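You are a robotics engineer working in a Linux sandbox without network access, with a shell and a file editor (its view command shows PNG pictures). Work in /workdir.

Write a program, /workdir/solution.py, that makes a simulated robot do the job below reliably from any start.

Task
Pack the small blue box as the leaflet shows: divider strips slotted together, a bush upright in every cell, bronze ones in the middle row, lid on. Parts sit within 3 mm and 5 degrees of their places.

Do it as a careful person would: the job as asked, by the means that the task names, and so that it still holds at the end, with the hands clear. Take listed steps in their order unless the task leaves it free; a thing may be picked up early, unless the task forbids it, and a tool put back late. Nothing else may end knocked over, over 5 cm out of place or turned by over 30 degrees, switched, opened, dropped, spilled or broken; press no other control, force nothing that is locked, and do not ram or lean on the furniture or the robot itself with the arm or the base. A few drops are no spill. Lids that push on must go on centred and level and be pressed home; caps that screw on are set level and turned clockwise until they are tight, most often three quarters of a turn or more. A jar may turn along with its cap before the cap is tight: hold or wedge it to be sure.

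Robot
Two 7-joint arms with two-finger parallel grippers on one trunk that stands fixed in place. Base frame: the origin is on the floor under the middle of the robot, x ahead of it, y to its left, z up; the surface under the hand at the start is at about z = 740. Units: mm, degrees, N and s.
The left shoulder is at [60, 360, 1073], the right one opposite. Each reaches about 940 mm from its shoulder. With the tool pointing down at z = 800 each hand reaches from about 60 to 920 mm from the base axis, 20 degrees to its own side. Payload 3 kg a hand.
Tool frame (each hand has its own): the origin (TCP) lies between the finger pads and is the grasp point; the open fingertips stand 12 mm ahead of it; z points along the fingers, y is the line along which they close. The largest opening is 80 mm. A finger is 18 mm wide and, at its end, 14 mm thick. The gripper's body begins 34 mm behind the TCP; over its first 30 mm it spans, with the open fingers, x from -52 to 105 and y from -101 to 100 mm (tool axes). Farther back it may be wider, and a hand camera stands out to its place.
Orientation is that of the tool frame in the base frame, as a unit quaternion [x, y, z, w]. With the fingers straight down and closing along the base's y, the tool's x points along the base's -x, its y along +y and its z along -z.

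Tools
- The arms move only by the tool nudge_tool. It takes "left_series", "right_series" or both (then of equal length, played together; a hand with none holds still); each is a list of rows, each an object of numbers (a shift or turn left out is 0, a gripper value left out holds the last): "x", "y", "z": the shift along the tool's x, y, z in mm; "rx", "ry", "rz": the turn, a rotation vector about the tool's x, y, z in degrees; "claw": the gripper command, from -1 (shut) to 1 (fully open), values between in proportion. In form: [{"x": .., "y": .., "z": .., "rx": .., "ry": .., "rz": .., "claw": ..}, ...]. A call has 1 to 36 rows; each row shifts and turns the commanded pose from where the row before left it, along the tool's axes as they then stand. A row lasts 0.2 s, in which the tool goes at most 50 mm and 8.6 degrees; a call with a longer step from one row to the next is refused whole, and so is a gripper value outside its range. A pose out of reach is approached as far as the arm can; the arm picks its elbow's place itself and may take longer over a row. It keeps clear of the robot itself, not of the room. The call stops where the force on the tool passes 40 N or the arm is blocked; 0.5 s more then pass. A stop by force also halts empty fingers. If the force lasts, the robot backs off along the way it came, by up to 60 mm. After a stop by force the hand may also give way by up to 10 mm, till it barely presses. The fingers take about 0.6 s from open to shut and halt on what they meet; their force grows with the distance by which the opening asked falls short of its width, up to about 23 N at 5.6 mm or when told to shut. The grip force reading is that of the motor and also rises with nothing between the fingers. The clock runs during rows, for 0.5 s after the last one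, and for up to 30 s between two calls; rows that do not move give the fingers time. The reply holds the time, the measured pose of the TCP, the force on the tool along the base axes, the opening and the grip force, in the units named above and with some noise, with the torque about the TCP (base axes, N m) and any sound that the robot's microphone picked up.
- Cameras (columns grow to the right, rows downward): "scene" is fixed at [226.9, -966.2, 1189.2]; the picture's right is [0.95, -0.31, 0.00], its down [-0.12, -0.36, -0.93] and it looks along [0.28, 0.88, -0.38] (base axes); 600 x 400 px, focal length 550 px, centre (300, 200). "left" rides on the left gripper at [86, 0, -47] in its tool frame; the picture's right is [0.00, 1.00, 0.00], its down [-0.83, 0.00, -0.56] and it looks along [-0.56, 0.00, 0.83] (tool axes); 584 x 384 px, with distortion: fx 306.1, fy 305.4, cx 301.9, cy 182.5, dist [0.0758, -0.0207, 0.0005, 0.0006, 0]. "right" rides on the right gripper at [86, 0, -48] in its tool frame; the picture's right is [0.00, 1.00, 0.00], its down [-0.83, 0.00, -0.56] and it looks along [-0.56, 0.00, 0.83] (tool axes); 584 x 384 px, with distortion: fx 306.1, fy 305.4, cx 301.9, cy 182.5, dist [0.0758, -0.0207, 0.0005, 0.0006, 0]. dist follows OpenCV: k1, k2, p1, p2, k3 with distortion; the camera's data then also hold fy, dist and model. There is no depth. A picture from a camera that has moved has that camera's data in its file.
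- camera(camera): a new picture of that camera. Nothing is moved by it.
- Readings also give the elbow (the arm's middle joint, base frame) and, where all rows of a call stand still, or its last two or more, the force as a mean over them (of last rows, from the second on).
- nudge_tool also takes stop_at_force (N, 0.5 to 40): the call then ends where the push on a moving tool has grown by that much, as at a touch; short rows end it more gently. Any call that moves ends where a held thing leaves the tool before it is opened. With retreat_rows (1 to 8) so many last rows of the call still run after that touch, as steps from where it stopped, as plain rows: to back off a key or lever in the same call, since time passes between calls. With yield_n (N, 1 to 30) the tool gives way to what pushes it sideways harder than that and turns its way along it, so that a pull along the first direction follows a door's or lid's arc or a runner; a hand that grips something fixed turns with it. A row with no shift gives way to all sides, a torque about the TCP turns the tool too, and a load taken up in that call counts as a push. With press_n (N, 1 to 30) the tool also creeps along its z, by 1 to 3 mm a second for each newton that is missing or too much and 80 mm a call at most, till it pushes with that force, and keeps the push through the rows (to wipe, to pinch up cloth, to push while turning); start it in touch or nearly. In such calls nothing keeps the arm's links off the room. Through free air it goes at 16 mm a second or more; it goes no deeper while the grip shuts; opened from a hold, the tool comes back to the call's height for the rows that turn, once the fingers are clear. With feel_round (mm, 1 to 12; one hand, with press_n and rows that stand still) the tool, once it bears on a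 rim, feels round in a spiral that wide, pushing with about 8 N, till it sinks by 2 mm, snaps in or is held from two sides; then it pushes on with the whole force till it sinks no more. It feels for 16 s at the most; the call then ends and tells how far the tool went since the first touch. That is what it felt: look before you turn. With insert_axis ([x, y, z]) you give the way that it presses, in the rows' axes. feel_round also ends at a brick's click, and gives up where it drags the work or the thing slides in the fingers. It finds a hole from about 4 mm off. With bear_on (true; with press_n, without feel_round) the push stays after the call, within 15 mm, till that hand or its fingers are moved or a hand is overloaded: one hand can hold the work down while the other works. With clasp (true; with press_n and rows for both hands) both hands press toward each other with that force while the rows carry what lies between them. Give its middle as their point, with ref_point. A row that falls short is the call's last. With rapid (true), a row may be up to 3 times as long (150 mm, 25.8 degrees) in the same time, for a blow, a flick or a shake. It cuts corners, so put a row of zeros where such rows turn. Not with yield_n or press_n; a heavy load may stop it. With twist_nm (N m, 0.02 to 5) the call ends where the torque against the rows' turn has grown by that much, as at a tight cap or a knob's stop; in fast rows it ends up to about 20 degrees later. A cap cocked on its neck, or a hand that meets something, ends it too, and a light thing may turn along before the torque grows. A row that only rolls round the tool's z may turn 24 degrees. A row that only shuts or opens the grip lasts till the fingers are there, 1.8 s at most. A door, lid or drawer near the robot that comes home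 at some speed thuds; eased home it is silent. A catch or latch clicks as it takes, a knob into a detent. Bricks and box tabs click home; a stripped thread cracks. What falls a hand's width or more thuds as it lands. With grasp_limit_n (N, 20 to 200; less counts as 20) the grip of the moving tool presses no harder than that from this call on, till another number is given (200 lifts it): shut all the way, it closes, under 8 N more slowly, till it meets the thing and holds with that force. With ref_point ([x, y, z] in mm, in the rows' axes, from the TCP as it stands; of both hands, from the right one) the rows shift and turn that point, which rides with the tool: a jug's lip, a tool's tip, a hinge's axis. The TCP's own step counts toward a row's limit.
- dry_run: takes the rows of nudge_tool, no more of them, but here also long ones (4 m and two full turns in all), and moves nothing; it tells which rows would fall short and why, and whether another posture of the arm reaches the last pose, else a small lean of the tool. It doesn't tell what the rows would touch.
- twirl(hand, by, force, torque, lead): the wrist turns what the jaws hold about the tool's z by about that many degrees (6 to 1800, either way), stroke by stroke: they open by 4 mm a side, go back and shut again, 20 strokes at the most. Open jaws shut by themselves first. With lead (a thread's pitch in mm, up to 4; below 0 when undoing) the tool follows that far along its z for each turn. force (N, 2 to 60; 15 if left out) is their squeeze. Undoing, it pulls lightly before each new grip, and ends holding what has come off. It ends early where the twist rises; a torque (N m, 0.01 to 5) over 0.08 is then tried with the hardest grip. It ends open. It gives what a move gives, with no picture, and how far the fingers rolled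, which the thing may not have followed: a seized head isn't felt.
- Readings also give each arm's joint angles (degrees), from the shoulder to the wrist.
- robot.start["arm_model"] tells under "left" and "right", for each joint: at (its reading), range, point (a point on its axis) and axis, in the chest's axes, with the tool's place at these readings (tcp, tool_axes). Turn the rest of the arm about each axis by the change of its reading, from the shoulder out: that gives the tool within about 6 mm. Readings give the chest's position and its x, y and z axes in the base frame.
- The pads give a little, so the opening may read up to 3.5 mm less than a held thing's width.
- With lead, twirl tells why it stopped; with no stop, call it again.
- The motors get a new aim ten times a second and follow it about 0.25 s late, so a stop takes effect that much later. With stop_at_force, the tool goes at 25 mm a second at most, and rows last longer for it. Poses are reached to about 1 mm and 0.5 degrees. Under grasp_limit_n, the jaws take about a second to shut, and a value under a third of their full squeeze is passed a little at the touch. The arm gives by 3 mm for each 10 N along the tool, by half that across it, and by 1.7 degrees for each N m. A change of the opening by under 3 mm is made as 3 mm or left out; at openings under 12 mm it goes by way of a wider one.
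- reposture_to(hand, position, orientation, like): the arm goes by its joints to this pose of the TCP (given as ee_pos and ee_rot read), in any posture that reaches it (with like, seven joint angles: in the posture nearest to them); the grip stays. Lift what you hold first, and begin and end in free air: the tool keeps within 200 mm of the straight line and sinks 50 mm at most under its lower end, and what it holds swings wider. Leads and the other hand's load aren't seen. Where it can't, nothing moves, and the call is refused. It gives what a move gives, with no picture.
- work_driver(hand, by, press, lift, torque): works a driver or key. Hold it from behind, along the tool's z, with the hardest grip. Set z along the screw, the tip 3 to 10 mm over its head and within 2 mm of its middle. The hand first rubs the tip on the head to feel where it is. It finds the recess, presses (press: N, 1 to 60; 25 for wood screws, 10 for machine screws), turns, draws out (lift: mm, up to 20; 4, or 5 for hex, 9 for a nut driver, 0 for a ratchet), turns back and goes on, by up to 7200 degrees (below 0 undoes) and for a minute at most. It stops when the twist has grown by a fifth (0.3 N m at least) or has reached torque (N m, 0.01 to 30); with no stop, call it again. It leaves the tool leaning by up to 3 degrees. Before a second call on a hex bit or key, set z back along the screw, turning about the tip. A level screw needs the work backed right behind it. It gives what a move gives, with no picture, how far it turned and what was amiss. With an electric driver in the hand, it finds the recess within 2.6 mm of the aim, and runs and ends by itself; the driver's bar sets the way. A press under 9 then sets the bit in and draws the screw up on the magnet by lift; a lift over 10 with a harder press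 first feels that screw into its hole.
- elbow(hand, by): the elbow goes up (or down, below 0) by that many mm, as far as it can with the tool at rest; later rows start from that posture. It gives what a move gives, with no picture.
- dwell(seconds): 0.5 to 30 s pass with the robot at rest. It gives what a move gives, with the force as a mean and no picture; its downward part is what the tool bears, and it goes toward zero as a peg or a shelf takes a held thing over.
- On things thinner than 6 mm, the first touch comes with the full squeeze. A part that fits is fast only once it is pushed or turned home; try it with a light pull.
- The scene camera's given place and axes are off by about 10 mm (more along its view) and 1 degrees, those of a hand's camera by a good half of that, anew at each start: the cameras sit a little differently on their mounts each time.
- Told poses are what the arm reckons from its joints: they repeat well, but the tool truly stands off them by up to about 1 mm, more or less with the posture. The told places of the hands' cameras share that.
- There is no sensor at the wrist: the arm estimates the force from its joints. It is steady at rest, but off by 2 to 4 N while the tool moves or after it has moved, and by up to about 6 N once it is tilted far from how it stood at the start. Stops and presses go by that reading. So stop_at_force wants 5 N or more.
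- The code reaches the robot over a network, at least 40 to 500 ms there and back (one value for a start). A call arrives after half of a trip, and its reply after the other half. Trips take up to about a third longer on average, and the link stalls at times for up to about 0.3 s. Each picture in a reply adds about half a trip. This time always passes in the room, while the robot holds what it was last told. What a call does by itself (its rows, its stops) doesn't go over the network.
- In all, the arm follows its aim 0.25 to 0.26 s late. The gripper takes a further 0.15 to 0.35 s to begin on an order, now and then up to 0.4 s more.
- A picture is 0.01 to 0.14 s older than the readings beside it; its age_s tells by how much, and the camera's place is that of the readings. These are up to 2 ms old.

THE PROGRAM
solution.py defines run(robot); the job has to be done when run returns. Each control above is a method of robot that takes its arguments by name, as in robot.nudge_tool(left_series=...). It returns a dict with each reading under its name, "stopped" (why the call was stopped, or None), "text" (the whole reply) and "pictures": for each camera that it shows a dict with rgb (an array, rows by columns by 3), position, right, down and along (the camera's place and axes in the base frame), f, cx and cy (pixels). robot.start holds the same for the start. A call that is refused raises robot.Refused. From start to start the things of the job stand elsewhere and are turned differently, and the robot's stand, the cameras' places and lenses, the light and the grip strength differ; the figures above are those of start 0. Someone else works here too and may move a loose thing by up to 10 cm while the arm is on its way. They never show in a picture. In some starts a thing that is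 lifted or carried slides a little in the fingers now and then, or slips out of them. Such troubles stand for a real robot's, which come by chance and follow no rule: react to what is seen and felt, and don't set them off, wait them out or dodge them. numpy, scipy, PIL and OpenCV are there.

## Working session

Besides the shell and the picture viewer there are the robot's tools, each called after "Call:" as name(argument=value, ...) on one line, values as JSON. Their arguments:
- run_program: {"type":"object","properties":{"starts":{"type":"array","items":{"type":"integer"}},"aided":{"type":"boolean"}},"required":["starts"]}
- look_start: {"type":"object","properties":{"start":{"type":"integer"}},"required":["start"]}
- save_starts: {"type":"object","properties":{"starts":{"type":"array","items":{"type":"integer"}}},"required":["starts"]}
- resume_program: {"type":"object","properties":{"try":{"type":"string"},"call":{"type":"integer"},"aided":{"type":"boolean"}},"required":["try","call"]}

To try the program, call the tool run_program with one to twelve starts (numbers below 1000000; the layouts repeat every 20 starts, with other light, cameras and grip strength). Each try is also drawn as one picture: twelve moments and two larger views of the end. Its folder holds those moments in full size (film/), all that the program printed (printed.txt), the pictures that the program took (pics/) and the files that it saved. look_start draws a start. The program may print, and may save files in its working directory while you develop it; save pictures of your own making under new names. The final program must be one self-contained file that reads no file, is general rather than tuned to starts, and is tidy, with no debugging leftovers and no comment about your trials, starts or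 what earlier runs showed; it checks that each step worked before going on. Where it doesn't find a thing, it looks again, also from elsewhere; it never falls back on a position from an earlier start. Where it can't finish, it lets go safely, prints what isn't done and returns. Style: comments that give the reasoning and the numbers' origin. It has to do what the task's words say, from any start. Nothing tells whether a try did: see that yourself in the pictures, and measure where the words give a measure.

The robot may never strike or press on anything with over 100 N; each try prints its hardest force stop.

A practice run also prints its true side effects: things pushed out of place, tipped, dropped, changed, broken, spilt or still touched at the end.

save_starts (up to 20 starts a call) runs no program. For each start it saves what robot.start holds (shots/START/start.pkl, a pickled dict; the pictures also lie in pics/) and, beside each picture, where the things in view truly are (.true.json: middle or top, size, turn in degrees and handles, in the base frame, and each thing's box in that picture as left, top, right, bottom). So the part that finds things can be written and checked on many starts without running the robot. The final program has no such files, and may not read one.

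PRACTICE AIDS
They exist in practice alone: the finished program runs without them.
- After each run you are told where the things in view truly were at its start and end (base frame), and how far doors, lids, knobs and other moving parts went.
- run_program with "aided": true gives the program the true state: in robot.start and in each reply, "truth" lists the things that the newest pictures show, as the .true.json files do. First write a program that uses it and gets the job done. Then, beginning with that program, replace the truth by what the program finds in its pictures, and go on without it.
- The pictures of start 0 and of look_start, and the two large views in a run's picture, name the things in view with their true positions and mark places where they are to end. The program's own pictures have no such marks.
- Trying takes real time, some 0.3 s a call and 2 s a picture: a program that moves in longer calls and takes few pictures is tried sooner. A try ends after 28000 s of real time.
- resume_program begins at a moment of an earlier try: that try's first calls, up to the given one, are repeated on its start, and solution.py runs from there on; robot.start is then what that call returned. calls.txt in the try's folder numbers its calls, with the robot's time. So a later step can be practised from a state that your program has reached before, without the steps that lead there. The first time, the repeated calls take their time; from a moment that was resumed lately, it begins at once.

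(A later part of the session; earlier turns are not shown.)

```bash
cd /workdir && ls && ls dev && cat dev/mk.sh && wc -l dev/p1.py dev/p2.py dev/p3.py dev/tail.py dev/stray.py && cat dev/p1.py
```

```text
__pycache__
dev
pics
runs
shots
solution.py
start0
exlib.py
m1.py
m2.py
mk.sh
mont.py
off.py
p1.py
p2.py
p3.py
stray.py
t1.py
t10.py
t11.py
t12.py
t13.py
t14.py
t15.py
t16.py
t17.py
t18.py
t19.py
t2.py
t3.py
t4.py
t5.py
t6.py
t7.py
t8.py
t9.py
tail.py
v0.py
vw.py
x_drop.py
#!/bin/bash
cd /workdir; cat dev/p1.py dev/p2.py dev/p3.py > solution.py
[ "$1" = final ] || cat dev/tail.py >> solution.py
python -m py_compile solution.py && rm -rf __pycache__; wc -l solution.py
  378 dev/p1.py
  378 dev/p2.py
  624 dev/p3.py
   62 dev/tail.py
   92 dev/stray.py
 1534 total
"""Pack the small blue box: two long strips, three short strips, four bronze bushes in the
middle row, eight steel bushes, lid (the leaflet's order).

The left hand sets the strips and the lid, the right hand the bushes. Everything is found with
the hand cameras, which are first calibrated on the box. Units: mm, degrees, N; base frame.
"""
import cv2
import numpy as np
from scipy.ndimage import gaussian_filter, map_coordinates, maximum_filter
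from scipy.spatial.transform import Rotation

# Sizes of the parts, measured in calibrated pictures.
TABLE = 740.0                             # bench top, from the task; refined per arm
BOX = np.array([178.5, 134.5, 46.6])      # outside; the box's own x runs along its long side
WALL = 2.8
FLOOR = 3.5                               # the box's floor above the bench
PITCH = 44.0                              # from cell to cell and from strip to strip
STRIP_LENGTH = {"long": 171.6, "short": 127.6}
STRIP_HEIGHT, STRIP_THICK = 32.0, 3.0
SLOT_MOUTH = 3.8                          # half the width of a slot at its chamfered mouth
RACK = np.array([111.0, 140.0, 15.0])     # its x runs along the grooves
RACK_TOP = 38.0                           # top edge of a strip that stands in the rack
RACK_PITCH = 30.0
BUSH_OUT, BUSH_IN, BUSH_HEIGHT = 18.0, 14.0, 40.0
LID = np.array([185.0, 141.0])
SKIRT = 8.5                               # how far the lid comes down over the box's walls
HANDLE = np.array([54.8, 13.3, 16.3])     # as its outline shows it, edges rounded off
HANDLE_TOP = 29.2                         # above the lower edge of the skirt
BENCH_COLOUR = np.array([190.0, 158.0, 115.0])   # pictures are balanced to give the bench this

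UP = np.array([0.0, 0.0, 1.0])


class GiveUp(Exception):
    """The job can't be finished."""


class Setback(Exception):
    """A step went wrong; it can be tried again after a fresh look."""


# ---------------------------------------------------------------------------- geometry

def turn(axis, degrees):
    return Rotation.from_euler(axis, degrees, degrees=True).as_matrix()


def rotvec(degrees):
    return Rotation.from_rotvec(degrees, degrees=True).as_matrix()


def as_rotvec(matrix):
    return Rotation.from_matrix(matrix).as_rotvec(degrees=True)


def heading(degrees):
    return np.array([np.cos(np.radians(degrees)), np.sin(np.radians(degrees)), 0.0])


def bearing(vector):
    return np.degrees(np.arctan2(vector[1], vector[0]))


def wrap(angle, period=360.0):
    return (angle + period / 2) % period - period / 2


def at(point, z):
    return np.array([point[0], point[1], z], float)


def apart(a, b):
    return float(np.hypot(a[0] - b[0], a[1] - b[1]))


class Pose:
    """A frame: origin p and axes R (columns)."""

    def __init__(self, p, R):
        self.p, self.R = np.array(p, float), np.array(R, float)

    @staticmethod
    def flat(x, y, z, yaw):
        return Pose([x, y, z], turn("z", yaw))

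    @property
    def yaw(self):
        return bearing(self.R[:, 0])

    def __call__(self, points):
        return np.asarray(points, float) @ self.R.T + self.p

    def __mul__(self, other):
        return Pose(self(other.p), self.R @ other.R)

    def inverse(self):
        return Pose(-self.p @ self.R, self.R.T)

    def local(self, points):
        return (np.asarray(points, float) - self.p) @ self.R

    def raised(self, by):
        return Pose(self.p + by * UP, self.R)

    def nudged(self, six):
        """Shifted and turned in its own axes by x, y, z, rx, ry, rz."""
        return self * Pose(six[:3], rotvec(six[3:6]))


def tool_pose(point, yaw, pitch=0.0):
    """Fingers down. The camera looks toward the yaw; the pitch tips its view downward."""
    return Pose(point, turn("z", yaw) @ turn("y", pitch + 180.0))


def tool_yaw(pose):
    return bearing(pose.R[:, 1]) - 90.0


# ---------------------------------------------------------------------------- pictures

class View:
    """One picture of a hand camera, corrected by that arm's latest calibration."""

    def __init__(self, picture, arm):
        self.arm = arm
        self.raw = picture["rgb"]
        axes = np.array([picture["right"], picture["down"], picture["along"]]).T
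        self.told = Pose(picture["position"], Rotation.from_matrix(axes).as_matrix())
        self.f = np.array([picture["f"], picture.get("fy", picture["f"])])
        # The centre is told from the picture's corner; array indices count pixel middles.
        self.centre = np.array([picture["cx"], picture["cy"]]) - 0.5
        self.dist = np.array(picture.get("dist", np.zeros(5)), float)
        self.opening = arm.opening

    @property
    def rgb(self):
        return self.raw * self.arm.balance.astype(np.float32)

    @property
    def camera(self):
        return self.told * self.arm.camera_error

    @property
    def tool(self):
        return self.told * self.arm.mount.inverse()

    def project(self, points):
        q = self.camera.local(points)
        depth = np.maximum(q[..., 2], 1.0)
        x, y = q[..., 0] / depth, q[..., 1] / depth
        k1, k2, p1, p2, k3 = self.dist
        r2 = np.minimum(x * x + y * y, 2.0)   # the polynomial folds back outside the picture
        gain = 1 + r2 * (k1 + r2 * (k2 + r2 * k3))
        u = x * gain + 2 * p1 * x * y + p2 * (r2 + 2 * x * x)
        v = y * gain + p1 * (r2 + 2 * y * y) + 2 * p2 * x * y
        return np.stack([u, v], -1) * self.f + self.centre

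    def outline(self, points, margin=0):
        """Mask of the pixels that a convex body covers."""
        mask = np.zeros(self.raw.shape[:2], np.uint8)
        pixels = np.clip(self.project(points), -3000, 3000).astype(np.float32)
        cv2.fillConvexPoly(mask, np.round(cv2.convexHull(pixels)).astype(np.int32), 1)
        return cv2.dilate(mask, np.ones((2 * margin + 1,) * 2, np.uint8)) > 0

    def clear(self, bodies=()):
        """Mask of the pixels hidden neither by the fingers nor by the given bodies."""
        hidden = np.zeros(self.raw.shape[:2], bool)
        for side in (-1, 1):
            for section in (((13, 14), (-9, 16)), ((-8, 16), (-34, 34))):    # (z, thickness)
                corners = [[x, side * (self.opening / 2 + y), z] for z, thick in section
                           for x in (-10, 10) for y in (-1, thick)]
                hidden |= self.outline(self.tool(corners), 3)
        for body in bodies:
            hidden |= self.outline(body, 4)
        return ~hidden

    def sample(self, image, pixels, outside=np.nan):
        where = [pixels[..., 1], pixels[..., 0]]
        if image.ndim == 2:
            return map_coordinates(image, where, output=np.float32, order=1, cval=outside)
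        return np.stack([self.sample(image[..., c], pixels, outside) for c in range(3)], -1)

    def sees(self, points, clear=None):
        clear = self.clear() if clear is None else clear
        return self.sample(clear.astype(np.float32), self.project(points), 0.0) > 0.99

    def rectified(self, points):
        """The picture laid on a grid of points, and where on the grid it shows something."""
        pixels = self.project(points).astype(np.float32)
        image = cv2.remap(self.rgb, pixels, None, cv2.INTER_LINEAR,
                          borderMode=cv2.BORDER_REPLICATE)
        return image, cv2.remap(self.clear().astype(np.float32), pixels, None,
                                cv2.INTER_LINEAR) > 0.99


class Grid:
    """A level raster; rows run along the base's x and columns along its y."""

    def __init__(self, low, high, step):
        self.low, self.step = np.array(low[:2], float), step
        xs, ys = (np.arange(low[i], high[i], step) for i in (0, 1))
        self.xy = np.stack(np.meshgrid(xs, ys, indexing="ij"), -1)
        self.shape = self.xy.shape[:2]

    def points(self, z):
        return np.dstack([self.xy, np.full(self.shape, z)])

    def share(self, views, z, test):
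        """For each cell, the share of the views in which test(colour) holds, and their count."""
        hits, count = np.zeros(self.shape), np.zeros(self.shape)
        for view in views:
            image, seen = view.rectified(self.points(z))
            hits += test(image) & seen
            count += seen
        return hits / np.maximum(count, 1), count

    def blobs(self, mask):
        """Area, middle, long side, short side and yaw of each blob, the largest first."""
        count, labels, stats, _ = cv2.connectedComponentsWithStats(mask.astype(np.uint8))
        found = []
        for k in range(1, count):
            area = stats[k, cv2.CC_STAT_AREA] * self.step ** 2
            if area > 100:
                middle, (a, b), yaw = cv2.minAreaRect(self.xy[labels == k].astype(np.float32))
                found.append((area, np.array(middle), max(a, b) + self.step,
                              min(a, b) + self.step, yaw if a > b else yaw + 90))
        return sorted(found, key=lambda blob: -blob[0])


# All of the bench that the hands can work on.
BENCH = Grid((230, -680), (1030, 560), 2.0)


def warmth(rgb):
    """Red against blue, whatever the brightness: -1 is pure blue, 0 grey, 1 pure orange."""
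    return (rgb[..., 0] - rgb[..., 2]) / (rgb[..., 0] + rgb[..., 2] + 8.0)


def is_blue(rgb):
    return warmth(rgb) < -0.35


# ---------------------------------------------------------------------------- edge fitting

class Edges:
    """Points on a model's edges, each with the edge's direction and a way out of the face."""

    def __init__(self, points, along, outward):
        self.points = np.array(points, float).reshape(-1, 3)
        self.along = np.broadcast_to(np.array(along, float), self.points.shape)
        self.outward = np.broadcast_to(np.array(outward, float), self.points.shape)

    @staticmethod
    def line(a, b, outward, step):
        a, b = np.array(a, float), np.array(b, float)
        length = np.linalg.norm(b - a)
        return Edges(np.linspace(a, b, max(3, int(length / step))), (b - a) / length, outward)

    @staticmethod
    def circle(radius, z, sign, count=72):
        rays = np.array([heading(a) for a in np.arange(count) * 360.0 / count])
        return Edges(rays * radius + z * UP, np.cross(UP, rays), sign * rays)

    @staticmethod
    def join(parts):
        return Edges(*(np.vstack([getattr(part, name) for part in parts])
                       for name in ("points", "along", "outward")))


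def block_outline(size, eye, base=0.0, trim=3.0, step=2.5, grazing=(0.0,)):
    """The edges of a block that make its outline as seen from eye (in the block's frame).

    A side face counts as seen from a certain slope on; grazing lists the slopes to allow for.
    """
    half = size / 2
    middle = (base + half[2]) * UP
    eye, parts = eye - middle, []
    limits = [half + slope * abs(eye[2]) * np.array([1, 1, 0]) for slope in grazing]
    for axis in range(3):
        i, j = (k for k in range(3) if k != axis)
        for si in (-1, 1):
            for sj in (-1, 1):
                if any((si * eye[i] > limit[i]) != (sj * eye[j] > limit[j]) for limit in limits):
                    out = si * np.eye(3)[i] + sj * np.eye(3)[j]
                    run = np.eye(3)[axis] * (half[axis] - trim)
                    parts.append(Edges.line(middle + out * half - run, middle + out * half + run,
                                            out, step))
    return Edges.join(parts)


def blue_border(steps, inside, outside):
    """How strongly a colour step leads from a blue thing to something that isn't blue."""
    within, beyond = inside[..., 2] - inside[..., 0], outside[..., 2] - outside[..., 0]
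    return (steps[..., 0] - steps[..., 2]) * (within > 5) * (beyond < 0.6 * within)


def darker_outside(steps, inside, outside):
    return -steps.mean(-1)


def any_border(steps, inside, outside):
    return np.sqrt((steps ** 2).mean(-1))


def search_edges(view, clear, pose, edges, contrast, reach):
    """Look across each model edge, reach pixels to either side, for the real one.

    Returns the visible model points, the pixels found, the edges' normals in the picture and
    the strength of each find.
    """
    pixels = view.project(pose(edges.points))
    tangent = view.project(pose(edges.points + 0.2 * edges.along)) - pixels
    normal = tangent[:, ::-1] * [1, -1] / (np.linalg.norm(tangent, axis=1)[:, None] + 1e-9)
    out = view.project(pose(edges.points + 0.2 * edges.outward)) - pixels
    normal *= np.where((out * normal).sum(1) < 0, -1, 1)[:, None]
    offsets = np.arange(-reach - 4, reach + 4.1, 0.5)
    track = pixels[:, None] + offsets[:, None] * normal[:, None]
    free = view.sample(clear.astype(np.float32), track, 0.0) > 0.99
    visible = free[:, np.abs(offsets) <= 4].all(1)
    colours = view.sample(view.rgb, track[visible], 0.0)
    free = free[visible, :-8] & free[visible, 8:]
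    offsets = offsets[4:-4]
    # A step is taken over 2 pixels, the colours on its two sides 2 pixels away from it.
    response = free * np.maximum(contrast(colours[:, 6:-2] - colours[:, 2:-6],
                                          colours[:, :-8], colours[:, 8:]), 0)
    nearness = np.exp(-0.5 * (offsets / reach) ** 2) * (np.abs(offsets) <= reach)
    peaks = response >= maximum_filter(response, (1, 5))
    window = (response * peaks * nearness).argmax(1).clip(3, len(offsets) - 4)[:, None]
    window = window + np.arange(-3, 4)
    around = np.take_along_axis(response, window, 1)
    strength = around[:, 3]
    weight = np.maximum(around - 0.5 * strength[:, None], 0) + 1e-9
    shift = (weight * offsets[window]).sum(1) / weight.sum(1)
    found = pixels[visible] + shift[:, None] * normal[visible]
    return edges.points[visible], found, normal[visible], strength


class Fit:
    """Moves a model until its edges lie on those in the pictures.

    place(x, view) gives the model's pose for the parameters x, and edges(eye) its edges as
    seen from a point in its own frame. spread says how far each parameter may plausibly be
    from its first value. Afterwards share is the part of the visible edge points that lie
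    within snug pixels of the model, and doubt is each parameter's standard error.
    """

    def __init__(self, views, place, edges, contrast, first, spread, reaches,
                 hidden=(), least=6.0, snug=1.0):
        first, spread = np.array(first, float), np.array(spread, float)
        clear = [view.clear(hidden) for view in views]
        self.x, self.share, self.count, self.doubt = first, 0.0, 0, spread
        for reach in reaches:
            finds, visible = [], 0
            for view, mask in zip(views, clear):
                pose = place(self.x, view)
                points, pixels, normal, strength = search_edges(
                    view, mask, pose, edges(pose.local(view.camera.p)), contrast, reach)
                good = strength > least
                visible += len(good)
                finds.append((view, points[good], pixels[good], normal[good]))

            def misfit(x):
                return np.concatenate([((view.project(place(x, view)(points)) - pixels)
                                        * normal).sum(1) for view, points, pixels, normal in finds])

            # Cauchy weights, renewed a few times, let stray finds fade out.
            scale = max(0.4, reach / 6)
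            for _ in range(4):
                error = misfit(self.x)
                slope = np.array([misfit(self.x + 0.01 * e) - error
                                  for e in np.eye(len(first))]).T / 0.01
                weight = 1 / (1 + (error / scale) ** 2)
                normal_matrix = (slope.T * weight) @ slope + np.diag(spread ** -2)
                pull = slope.T @ (weight * error) + (self.x - first) / spread ** 2
                self.x = self.x - np.linalg.solve(normal_matrix, pull)
            self.count = int((np.abs(misfit(self.x)) < snug).sum())
            self.share = self.count / max(visible, 1)
            self.doubt = np.sqrt(np.diag(np.linalg.inv(normal_matrix)))
```

```bash
cd /workdir && cat dev/p2.py
```

```text
# ---------------------------------------------------------------------------- the box

# Seen at under 15 degrees, a glossy blue face may mirror the bench and pass for it.
MIRRORING = np.tan(np.radians(15))


def box_edges(eye):
    return block_outline(BOX, eye, grazing=(0.0, MIRRORING))


def spot_box(views):
    """Rough middle and yaw of the box: the one large blue patch, or None."""
    blue, _ = BENCH.share(views, TABLE + 30, is_blue)
    for _, middle, length, width, yaw in BENCH.blobs(blue > 0.6):
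        if 150 < length < 235 and 110 < width < 190:
            return Pose.flat(*middle, TABLE, yaw)
    return None


def best_fit(make, guess, radius):
    """The fit that starts at the guess, if it is good; else the best of those that start round it."""
    fits = [make(guess.p)]
    if fits[0].share < 0.68 or apart(fits[0].x, guess.p) > radius / 2:
        fits += [make(guess.p + radius * heading(d)) for d in range(0, 360, 60)]
    return max(fits, key=lambda fit: fit.share - 0.01 * apart(fit.x, guess.p))


def fit_box(views, guess, hidden=()):
    """The box's pose from its outline, or None where the pictures don't fix it.

    Its height is left a little free, since the arm's error changes with its posture.
    """
    def make(start):
        return Fit(views, lambda x, _: Pose.flat(*x), box_edges, blue_border,
                   [*start[:2], views[0].arm.table, guess.yaw], [20, 20, 1, 20], (20, 10, 5, 2.5),
                   hidden)

    fit = best_fit(make, guess, 6)
    if fit.share < 0.6 or fit.count < 40 or fit.doubt.max() > 0.9:
        return None
    return Pose.flat(*fit.x)


def calibrate(arm, views, guess):
    """Find how the camera truly sits on its hand, and the bench's height for this arm.

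    The box stands still while the hand turns and tips, so only the right correction makes all
    its outlines agree. Returns the box's pose, or None where they don't agree.
    """
    def place(x, _):
        arm.camera_error = Pose(x[4:7], rotvec(x[7:10]))
        return Pose.flat(*x[:4])

    def make(start):
        # The mount is off by some 6 mm and 0.6 degrees (the task). Hundreds of edge points
        # share each picture's pose error, so the spreads are narrowed to keep their say.
        return Fit(views, place, box_edges, blue_border, [*start[:2], TABLE, guess.yaw] + [0] * 6,
                   [20, 20, 0.2, 20, 3, 3, 3, 0.5, 0.5, 0.5], (40, 30, 30, 20, 12, 6, 3, 2.5),
                   least=12)

    before = arm.camera_error
    fit = best_fit(make, guess, 10)
    if fit.share < 0.6:
        arm.camera_error = before
        return None
    arm.table = fit.x[2]
    return place(fit.x, None)


# ---------------------------------------------------------------------------- bushes

# The rim is chamfered by a millimetre, so its edges lie that much under its top.
RIM_EDGES = Edges.join([Edges.circle(BUSH_IN, -1, -1), Edges.circle(BUSH_OUT, -1, 1)])


def ring_score(view, grid, z):
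    """How much a bush's rim at height z stands out, for a middle at each cell of the grid.

    All the way round, a rim is lighter than the bore and unlike what lies outside it.
    """
    image, seen = view.rectified(grid.points(z))
    image, seen = np.log(image + 10), seen.astype(np.float32)
    total, count = np.zeros(grid.shape, np.float32), np.zeros(grid.shape, np.float32)
    rays = [heading(a) / grid.step for a in range(0, 360, 15)]
    for ray in rays:
        def moved(source, radius):
            shift = np.array([[1, 0, -radius * ray[1]], [0, 1, -radius * ray[0]]])
            return cv2.warpAffine(source, shift, grid.shape[::-1])
        bore, rim, beyond = (moved(image, r) for r in (BUSH_IN - 2, BUSH_IN + 2, BUSH_OUT + 2.5))
        lighter = np.clip((rim - bore).max(-1) / 0.3, -1, 1)
        unlike = np.clip(np.ptp(rim - beyond, axis=-1) / 0.2 + (rim - beyond).max(-1) / 0.4, 0, 1)
        valid = moved(seen, BUSH_OUT + 2.5) > 0.99
        total += valid * lighter * (0.4 + 0.6 * unlike)
        count += valid
    return total / np.maximum(count, 0.85 * len(rays))


class Bush:
    """An upright bush: its middle, how surely it was seen (up to 2) and its rim's warmth."""

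    def __init__(self, middle, quality, tint):
        self.middle, self.quality, self.tint = middle, quality, tint

    @property
    def kind(self):
        # Steel rims measure under 0.12, bronze ones over 0.3 unless they glint.
        return "bronze" if self.tint > 0.19 else "steel"


def spot_bushes(view, low, high, z):
    """The upright bushes that one picture shows between two corners, their rims at height z."""
    grid = Grid(low, high, 1.5)
    score = ring_score(view, grid, z)
    smooth = gaussian_filter(score, 1.0)
    peaks = (score > 0.7) & (smooth >= maximum_filter(smooth, 15))
    bushes = []
    for guess, ring in zip(grid.xy[peaks], score[peaks]):
        size = 200 / np.linalg.norm(view.camera.p - at(guess, z))    # pixels grow when near
        fit = Fit([view], lambda x, _: Pose.flat(x[0], x[1], z, 0), lambda eye: RIM_EDGES,
                  any_border, guess, [10, 10], (max(4, 4 * size), max(2.5, 2 * size), 2),
                  snug=max(1.0, size))
        # A rim in full view scores over 0.9 and other things under 0.8; between them, a rim
        # that is partly hidden still fits well where it shows.
        if ring > 0.85 or (ring > 0.7 and fit.share > 0.62):
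            rim = Edges.circle((BUSH_IN + BUSH_OUT) / 2, 0, 1).points + at(fit.x, z)
            tints = warmth(view.sample(view.rgb, view.project(rim[view.sees(rim)])))
            bushes.append(Bush(fit.x, ring + fit.share, float(np.percentile(tints, 65))))
    return bushes


def bush_body():
    return np.vstack([Edges.circle(BUSH_OUT, z, 1, 24).points for z in (0, -BUSH_HEIGHT)])


def held_bush(view, guess):
    """Where a bush sits in the fingers (tool frame; its own lies in its rim), or None."""
    def place(x, _):
        return view.tool * guess.nudged([*x, 0])

    fit = Fit([view], place, lambda eye: RIM_EDGES, any_border, [0] * 5, [2, 1, 2, 1, 1],
              (12, 6, 3), snug=1.5)
    return guess.nudged([*fit.x, 0]) if fit.share > 0.45 else None


def merge_bushes(sightings):
    """One bush for each group of sightings, the surest first."""
    bushes = []
    for seen in sorted(sightings, key=lambda bush: -bush.quality):
        twin = next((b for b in bushes if apart(b.middle, seen.middle) < 2 * BUSH_IN), None)
        if twin is None:
            bushes.append(seen)
        elif apart(twin.middle, seen.middle) < 6:
            twin.tint = max(twin.tint, seen.tint)
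    return bushes


# ---------------------------------------------------------------------------- bench and leaflet

def balance(arm, views):
    """Take out this camera's cast and brightness: most of the bench's middle is bare."""
    middle = Grid((540, -500), (700, 400), 6.0).points(TABLE)
    arm.balance = np.ones(3)
    colours = np.vstack([image[seen] for image, seen in (v.rectified(middle) for v in views)])
    arm.balance = BENCH_COLOUR / np.median(colours[warmth(colours) > 0.1], axis=0)


def brightness(rgb):
    return rgb.sum(-1) / BENCH_COLOUR.sum()


def is_bench(rgb):
    return (np.abs(warmth(rgb) - warmth(BENCH_COLOUR)) < 0.075) & (brightness(rgb) > 0.5)


def is_paper(rgb):
    return (np.abs(warmth(rgb) - 0.03) < 0.12) & (brightness(rgb) > 0.6)


class Bench:
    """The bench's near and side edges, and the leaflet that leans at its back."""

    LEAFLET_RUN = 0.53      # it leans back by 28 degrees: so much for each mm of height

    def __init__(self, views):
        bare, count = BENCH.share(views, TABLE, is_bench)
        xs, ys = BENCH.xy[:, 0, 0], BENCH.xy[0, :, 1]
        rows = bare[:, (ys > -550) & (ys < 400)].mean(1) > 0.4
        self.near = xs[np.convolve(rows, np.ones(10), "same").argmax()]
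        columns = bare[(xs > self.near + 20) & (xs < self.near + 350)].mean(0) > 0.6
        self.right, self.left = ys[columns].min(), ys[columns].max()
        paper, _ = BENCH.share(views, TABLE, is_paper)
        paper = (paper > 0.6) & (ys > self.right + 30) & (ys < self.left - 30)
        # The leaflet is 420 wide; its blank lower margin is the first wide band of white.
        wide = (paper.sum(1) * BENCH.step > 200) & (xs > self.near + 300)
        if not wide.any():
            raise GiveUp("the leaflet wasn't found")
        self.back = xs[wide.argmax()] - 4
        foot = paper[np.abs(xs - self.back - 15) < 20].any(0).astype(float)
        middle = ys[np.convolve(foot, np.ones(int(420 / BENCH.step)), "same").argmax()]
        self.leaflet = middle - 225, middle + 225

    def leaflet_gap(self, points):
        """How far the nearest of the points stays from the leaflet."""
        x, y, z = np.asarray(points).reshape(-1, 3).T
        before = self.back + (z - TABLE) * self.LEAFLET_RUN - x
        return np.max([before, self.leaflet[0] - y, y - self.leaflet[1]], axis=0).min()

    def margin(self, point):
        """How far a point lies inside the free part of the bench."""
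        return min(point[0] - self.near, self.back - point[0],
                   point[1] - self.right, self.left - point[1])


# ---------------------------------------------------------------------------- strips

def top_edges(kind):
    """The long edges of a strip's top face. Its frame lies in the middle of that face."""
    half, thick = STRIP_LENGTH[kind] / 2, STRIP_THICK / 2
    slots = (-PITCH, 0, PITCH) if kind == "long" else ()
    cuts = [-half, *(slot + side * SLOT_MOUTH for slot in slots for side in (-1, 1)), half]
    return Edges.join([Edges.line([a + 1.5, side * thick, 0], [b - 1.5, side * thick, 0],
                                  [0, side, 0], 1.0)
                       for a, b in zip(cuts[::2], cuts[1::2]) for side in (-1, 1)])


def spot_rack(views, bench):
    """The rack's middle and yaw (x along its grooves).

    It is the largest dark brown patch. Its yaw is that at which the light top edges of the
    strips fall on lines RACK_PITCH apart.
    """
    dark, _ = BENCH.share(views, TABLE + RACK[2],
                          lambda rgb: (brightness(rgb) < 0.7) & (warmth(rgb) > 0.03))
    dark *= (BENCH.xy[..., 0] > bench.near) & (BENCH.xy[..., 0] < bench.back)
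    middle = BENCH.xy.reshape(-1, 2)[gaussian_filter(dark, 35 / BENCH.step).argmax()]
    grid = Grid(middle - 140, middle + 140, 1.0)
    ridges, count = np.zeros((2, *grid.shape))
    for view in views:
        image, seen = view.rectified(grid.points(view.arm.table + RACK_TOP))
        ridges += seen * cv2.morphologyEx(np.log(brightness(image) + 0.05), cv2.MORPH_TOPHAT,
                                          cv2.getStructuringElement(cv2.MORPH_ELLIPSE, (9, 9)))
        count += seen
    ridges = gaussian_filter(ridges / np.maximum(count, 1), 1.0)

    def sweep(yaw, along, across):
        cells = 140 + across[:, None, None] * heading(yaw + 90) + along[:, None] * heading(yaw)
        return map_coordinates(ridges, [cells[..., 0], cells[..., 1]], order=1)

    comb = np.arange(4 * RACK_PITCH + 1) % RACK_PITCH == 0
    yaws = np.arange(-180, 0, 1.0)
    scores = np.array([np.correlate(sweep(yaw, np.arange(-45, 46, 3), np.arange(-90, 91)).mean(1),
                                    comb, "valid") for yaw in yaws])
    best, shift = np.unravel_index(scores.argmax(), scores.shape)
    return Pose.flat(*middle, TABLE, yaws[best]).nudged([0, shift - 30, 0, 0, 0, 0])


def centre_rack(view, rack):
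    """Correct the rack's place along its grooves by its two ends, seen from near; or None.

    It is darker than the bench and, unlike a shadow, redder. At the end nearer to the camera
    the end face shows too, so the far end is the one to go by.
    """
    if (rack.p - view.camera.p) @ rack.R[:, 0] < 0:
        rack = rack.nudged([0, 0, 0, 0, 0, 180])
    along = np.arange(-RACK[0] / 2 - 35, RACK[0] / 2 + 35.1)
    points = rack([[[x, y, RACK[2]] for x in along] for y in range(-50, 51, 2)])
    red, green, _ = np.log(view.sample(view.rgb + 1, view.project(points), 1.0)).T
    rise = np.correlate(np.median(3 * (red - green) - green, 1), [-1, -1, -1, 0, 1, 1, 1], "same")
    span = int(RACK[0]) + 2
    near, far = np.minimum(maximum_filter(rise, 7)[:-span], 1.2), -rise[span:]
    best = (near * far * (far > 0))[4:-4].argmax() + 4
    if min(near[best], far[best]) < 0.4:
        return None
    return rack.nudged([along[best + span] - RACK[0] / 2, 0, 0, 0, 0, 0])


def strips_in_rack(views, rack):
    """Kind and pose of each strip that stands in the rack: long ones are grey, short ones tan."""
    strips = []
    for groove in range(-2, 3):
        pose = rack.nudged([0, groove * RACK_PITCH, RACK_TOP, 0, 0, 0])
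        tops, lifts = [], []
        for view in views:
            lines = pose([[[x, y, 0] for x in range(-38, 39, 4)] for y in (-2, -1, 0, 1, 2, -9, 9)])
            if view.sees(lines).all():
                colours = np.median(view.sample(view.rgb, view.project(lines)), axis=1)
                top = colours[brightness(colours[:5]).argmax()]
                tops.append(warmth(top))
                lifts.append(brightness(top) / brightness(colours[5:]).mean())
        if tops and np.median(lifts) > 1.3:
            strips.append(("long" if np.median(tops) < 0.2 else "short", pose))
    return strips


def fit_strip(view, kind, guess, reaches=(20, 8, 3)):
    """A standing strip's pose from its light top face (not its place along itself), or None."""
    def place(x, _):
        return guess.nudged([0, x[0], 0, 0, 0, x[1]])

    fit = Fit([view], place, lambda eye: top_edges(kind), darker_outside, [0, 0], [5, 5],
              reaches, least=10)
    return place(fit.x, view) if fit.share > 0.45 and fit.count > 40 else None


def strip_body(kind):
    half = STRIP_LENGTH[kind] / 2
    return np.array([[x, y, z] for x in (-half, half) for y in (-1.5, 1.5)
                     for z in (0, -STRIP_HEIGHT)])


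def held_strip(view, kind, guess):
    """Where a strip sits in the fingers (tool frame), seen against the blue box; or None.

    The camera lies almost in the strip's plane. It sees the near end's lower corner, which
    tells the place along the strip, and the strip's width, which tells its distance.
    """
    end = np.sign(guess.R[0, 0])
    size = np.array([STRIP_LENGTH[kind], STRIP_THICK, STRIP_HEIGHT])
    shifts = np.arange(-12, 12.1, 0.25)
    corner = (view.tool * guess)([[[end * (size[0] / 2 + s - 1), y, 1 - STRIP_HEIGHT]
                                   for s in shifts] for y in np.arange(-2.5, 2.6, 0.5)])
    bare = ~(warmth(view.sample(view.rgb, view.project(corner))) > -0.2).any(0)
    if bare[0] or not bare.any():
        return None
    guess = guess.nudged([end * shifts[bare.argmax()], 0, 0, 0, 0, 0])

    def edges(eye):
        outline = block_outline(size, eye, -STRIP_HEIGHT, trim=0.5, step=0.7)
        near = guess(outline.points)[:, 0] > 33      # farther on, the fingers are behind it
        return Edges(outline.points[near], outline.along[near], -outline.outward[near])

    def place(x, _):
        return view.tool * guess.nudged([x[0], x[1], x[2], 0, x[3], x[4]])

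    fit = Fit([view], place, edges, blue_border, [0] * 5, [2, 1, 1, 1, 0.5], (8, 4, 2.5), least=12)
    return view.tool.inverse() * place(fit.x, view) if fit.share > 0.45 else None


# ---------------------------------------------------------------------------- the lid

def handle_edges(eye):
    """The lid is clear, so it is told by its blue handle. Its frame lies level with its foot."""
    return block_outline(HANDLE, eye, HANDLE_TOP - HANDLE[2], step=1.0, grazing=(MIRRORING,))


def fit_lid(views, guess, reaches=(10, 5, 2.5)):
    z = guess.p[2]
    fit = Fit(views, lambda x, _: Pose.flat(x[0], x[1], z, x[2]), handle_edges, blue_border,
              [*guess.p[:2], guess.yaw], [10, 10, 10], reaches, least=12, snug=1.5)
    if fit.share < 0.6 or fit.count < 40 or fit.doubt.max() > 1:
        return None
    return Pose.flat(fit.x[0], fit.x[1], z, fit.x[2])


def handle_body():
    return np.array([[x, y, HANDLE_TOP - z] for x in (-28, 28) for y in (-7, 7) for z in (0, 18)])


def held_lid(view, guess):
    """Where the lid sits in the fingers (tool frame), or None."""
    def place(x, _):
        return view.tool * guess.nudged([x[0], x[1], x[2], 0, 0, x[3]])

    fit = Fit([view], place, handle_edges, blue_border, [0] * 4, [2, 2, 1, 1], (14, 6, 3),
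              least=12, snug=1.5)
    return view.tool.inverse() * place(fit.x, view) if fit.share > 0.45 else None


def spot_lid(views, bench):
    blue, _ = BENCH.share(views, TABLE + HANDLE_TOP - 5, is_blue)
    for _, middle, length, width, yaw in BENCH.blobs(blue > 0.55):
        if 42 < length < 80 and width < 35 and bench.leaflet_gap(at(middle, TABLE)) > 20:
            lid = fit_lid(views, Pose.flat(*middle, views[0].arm.table, yaw))
            if lid is not None:
                return lid
    return None
```

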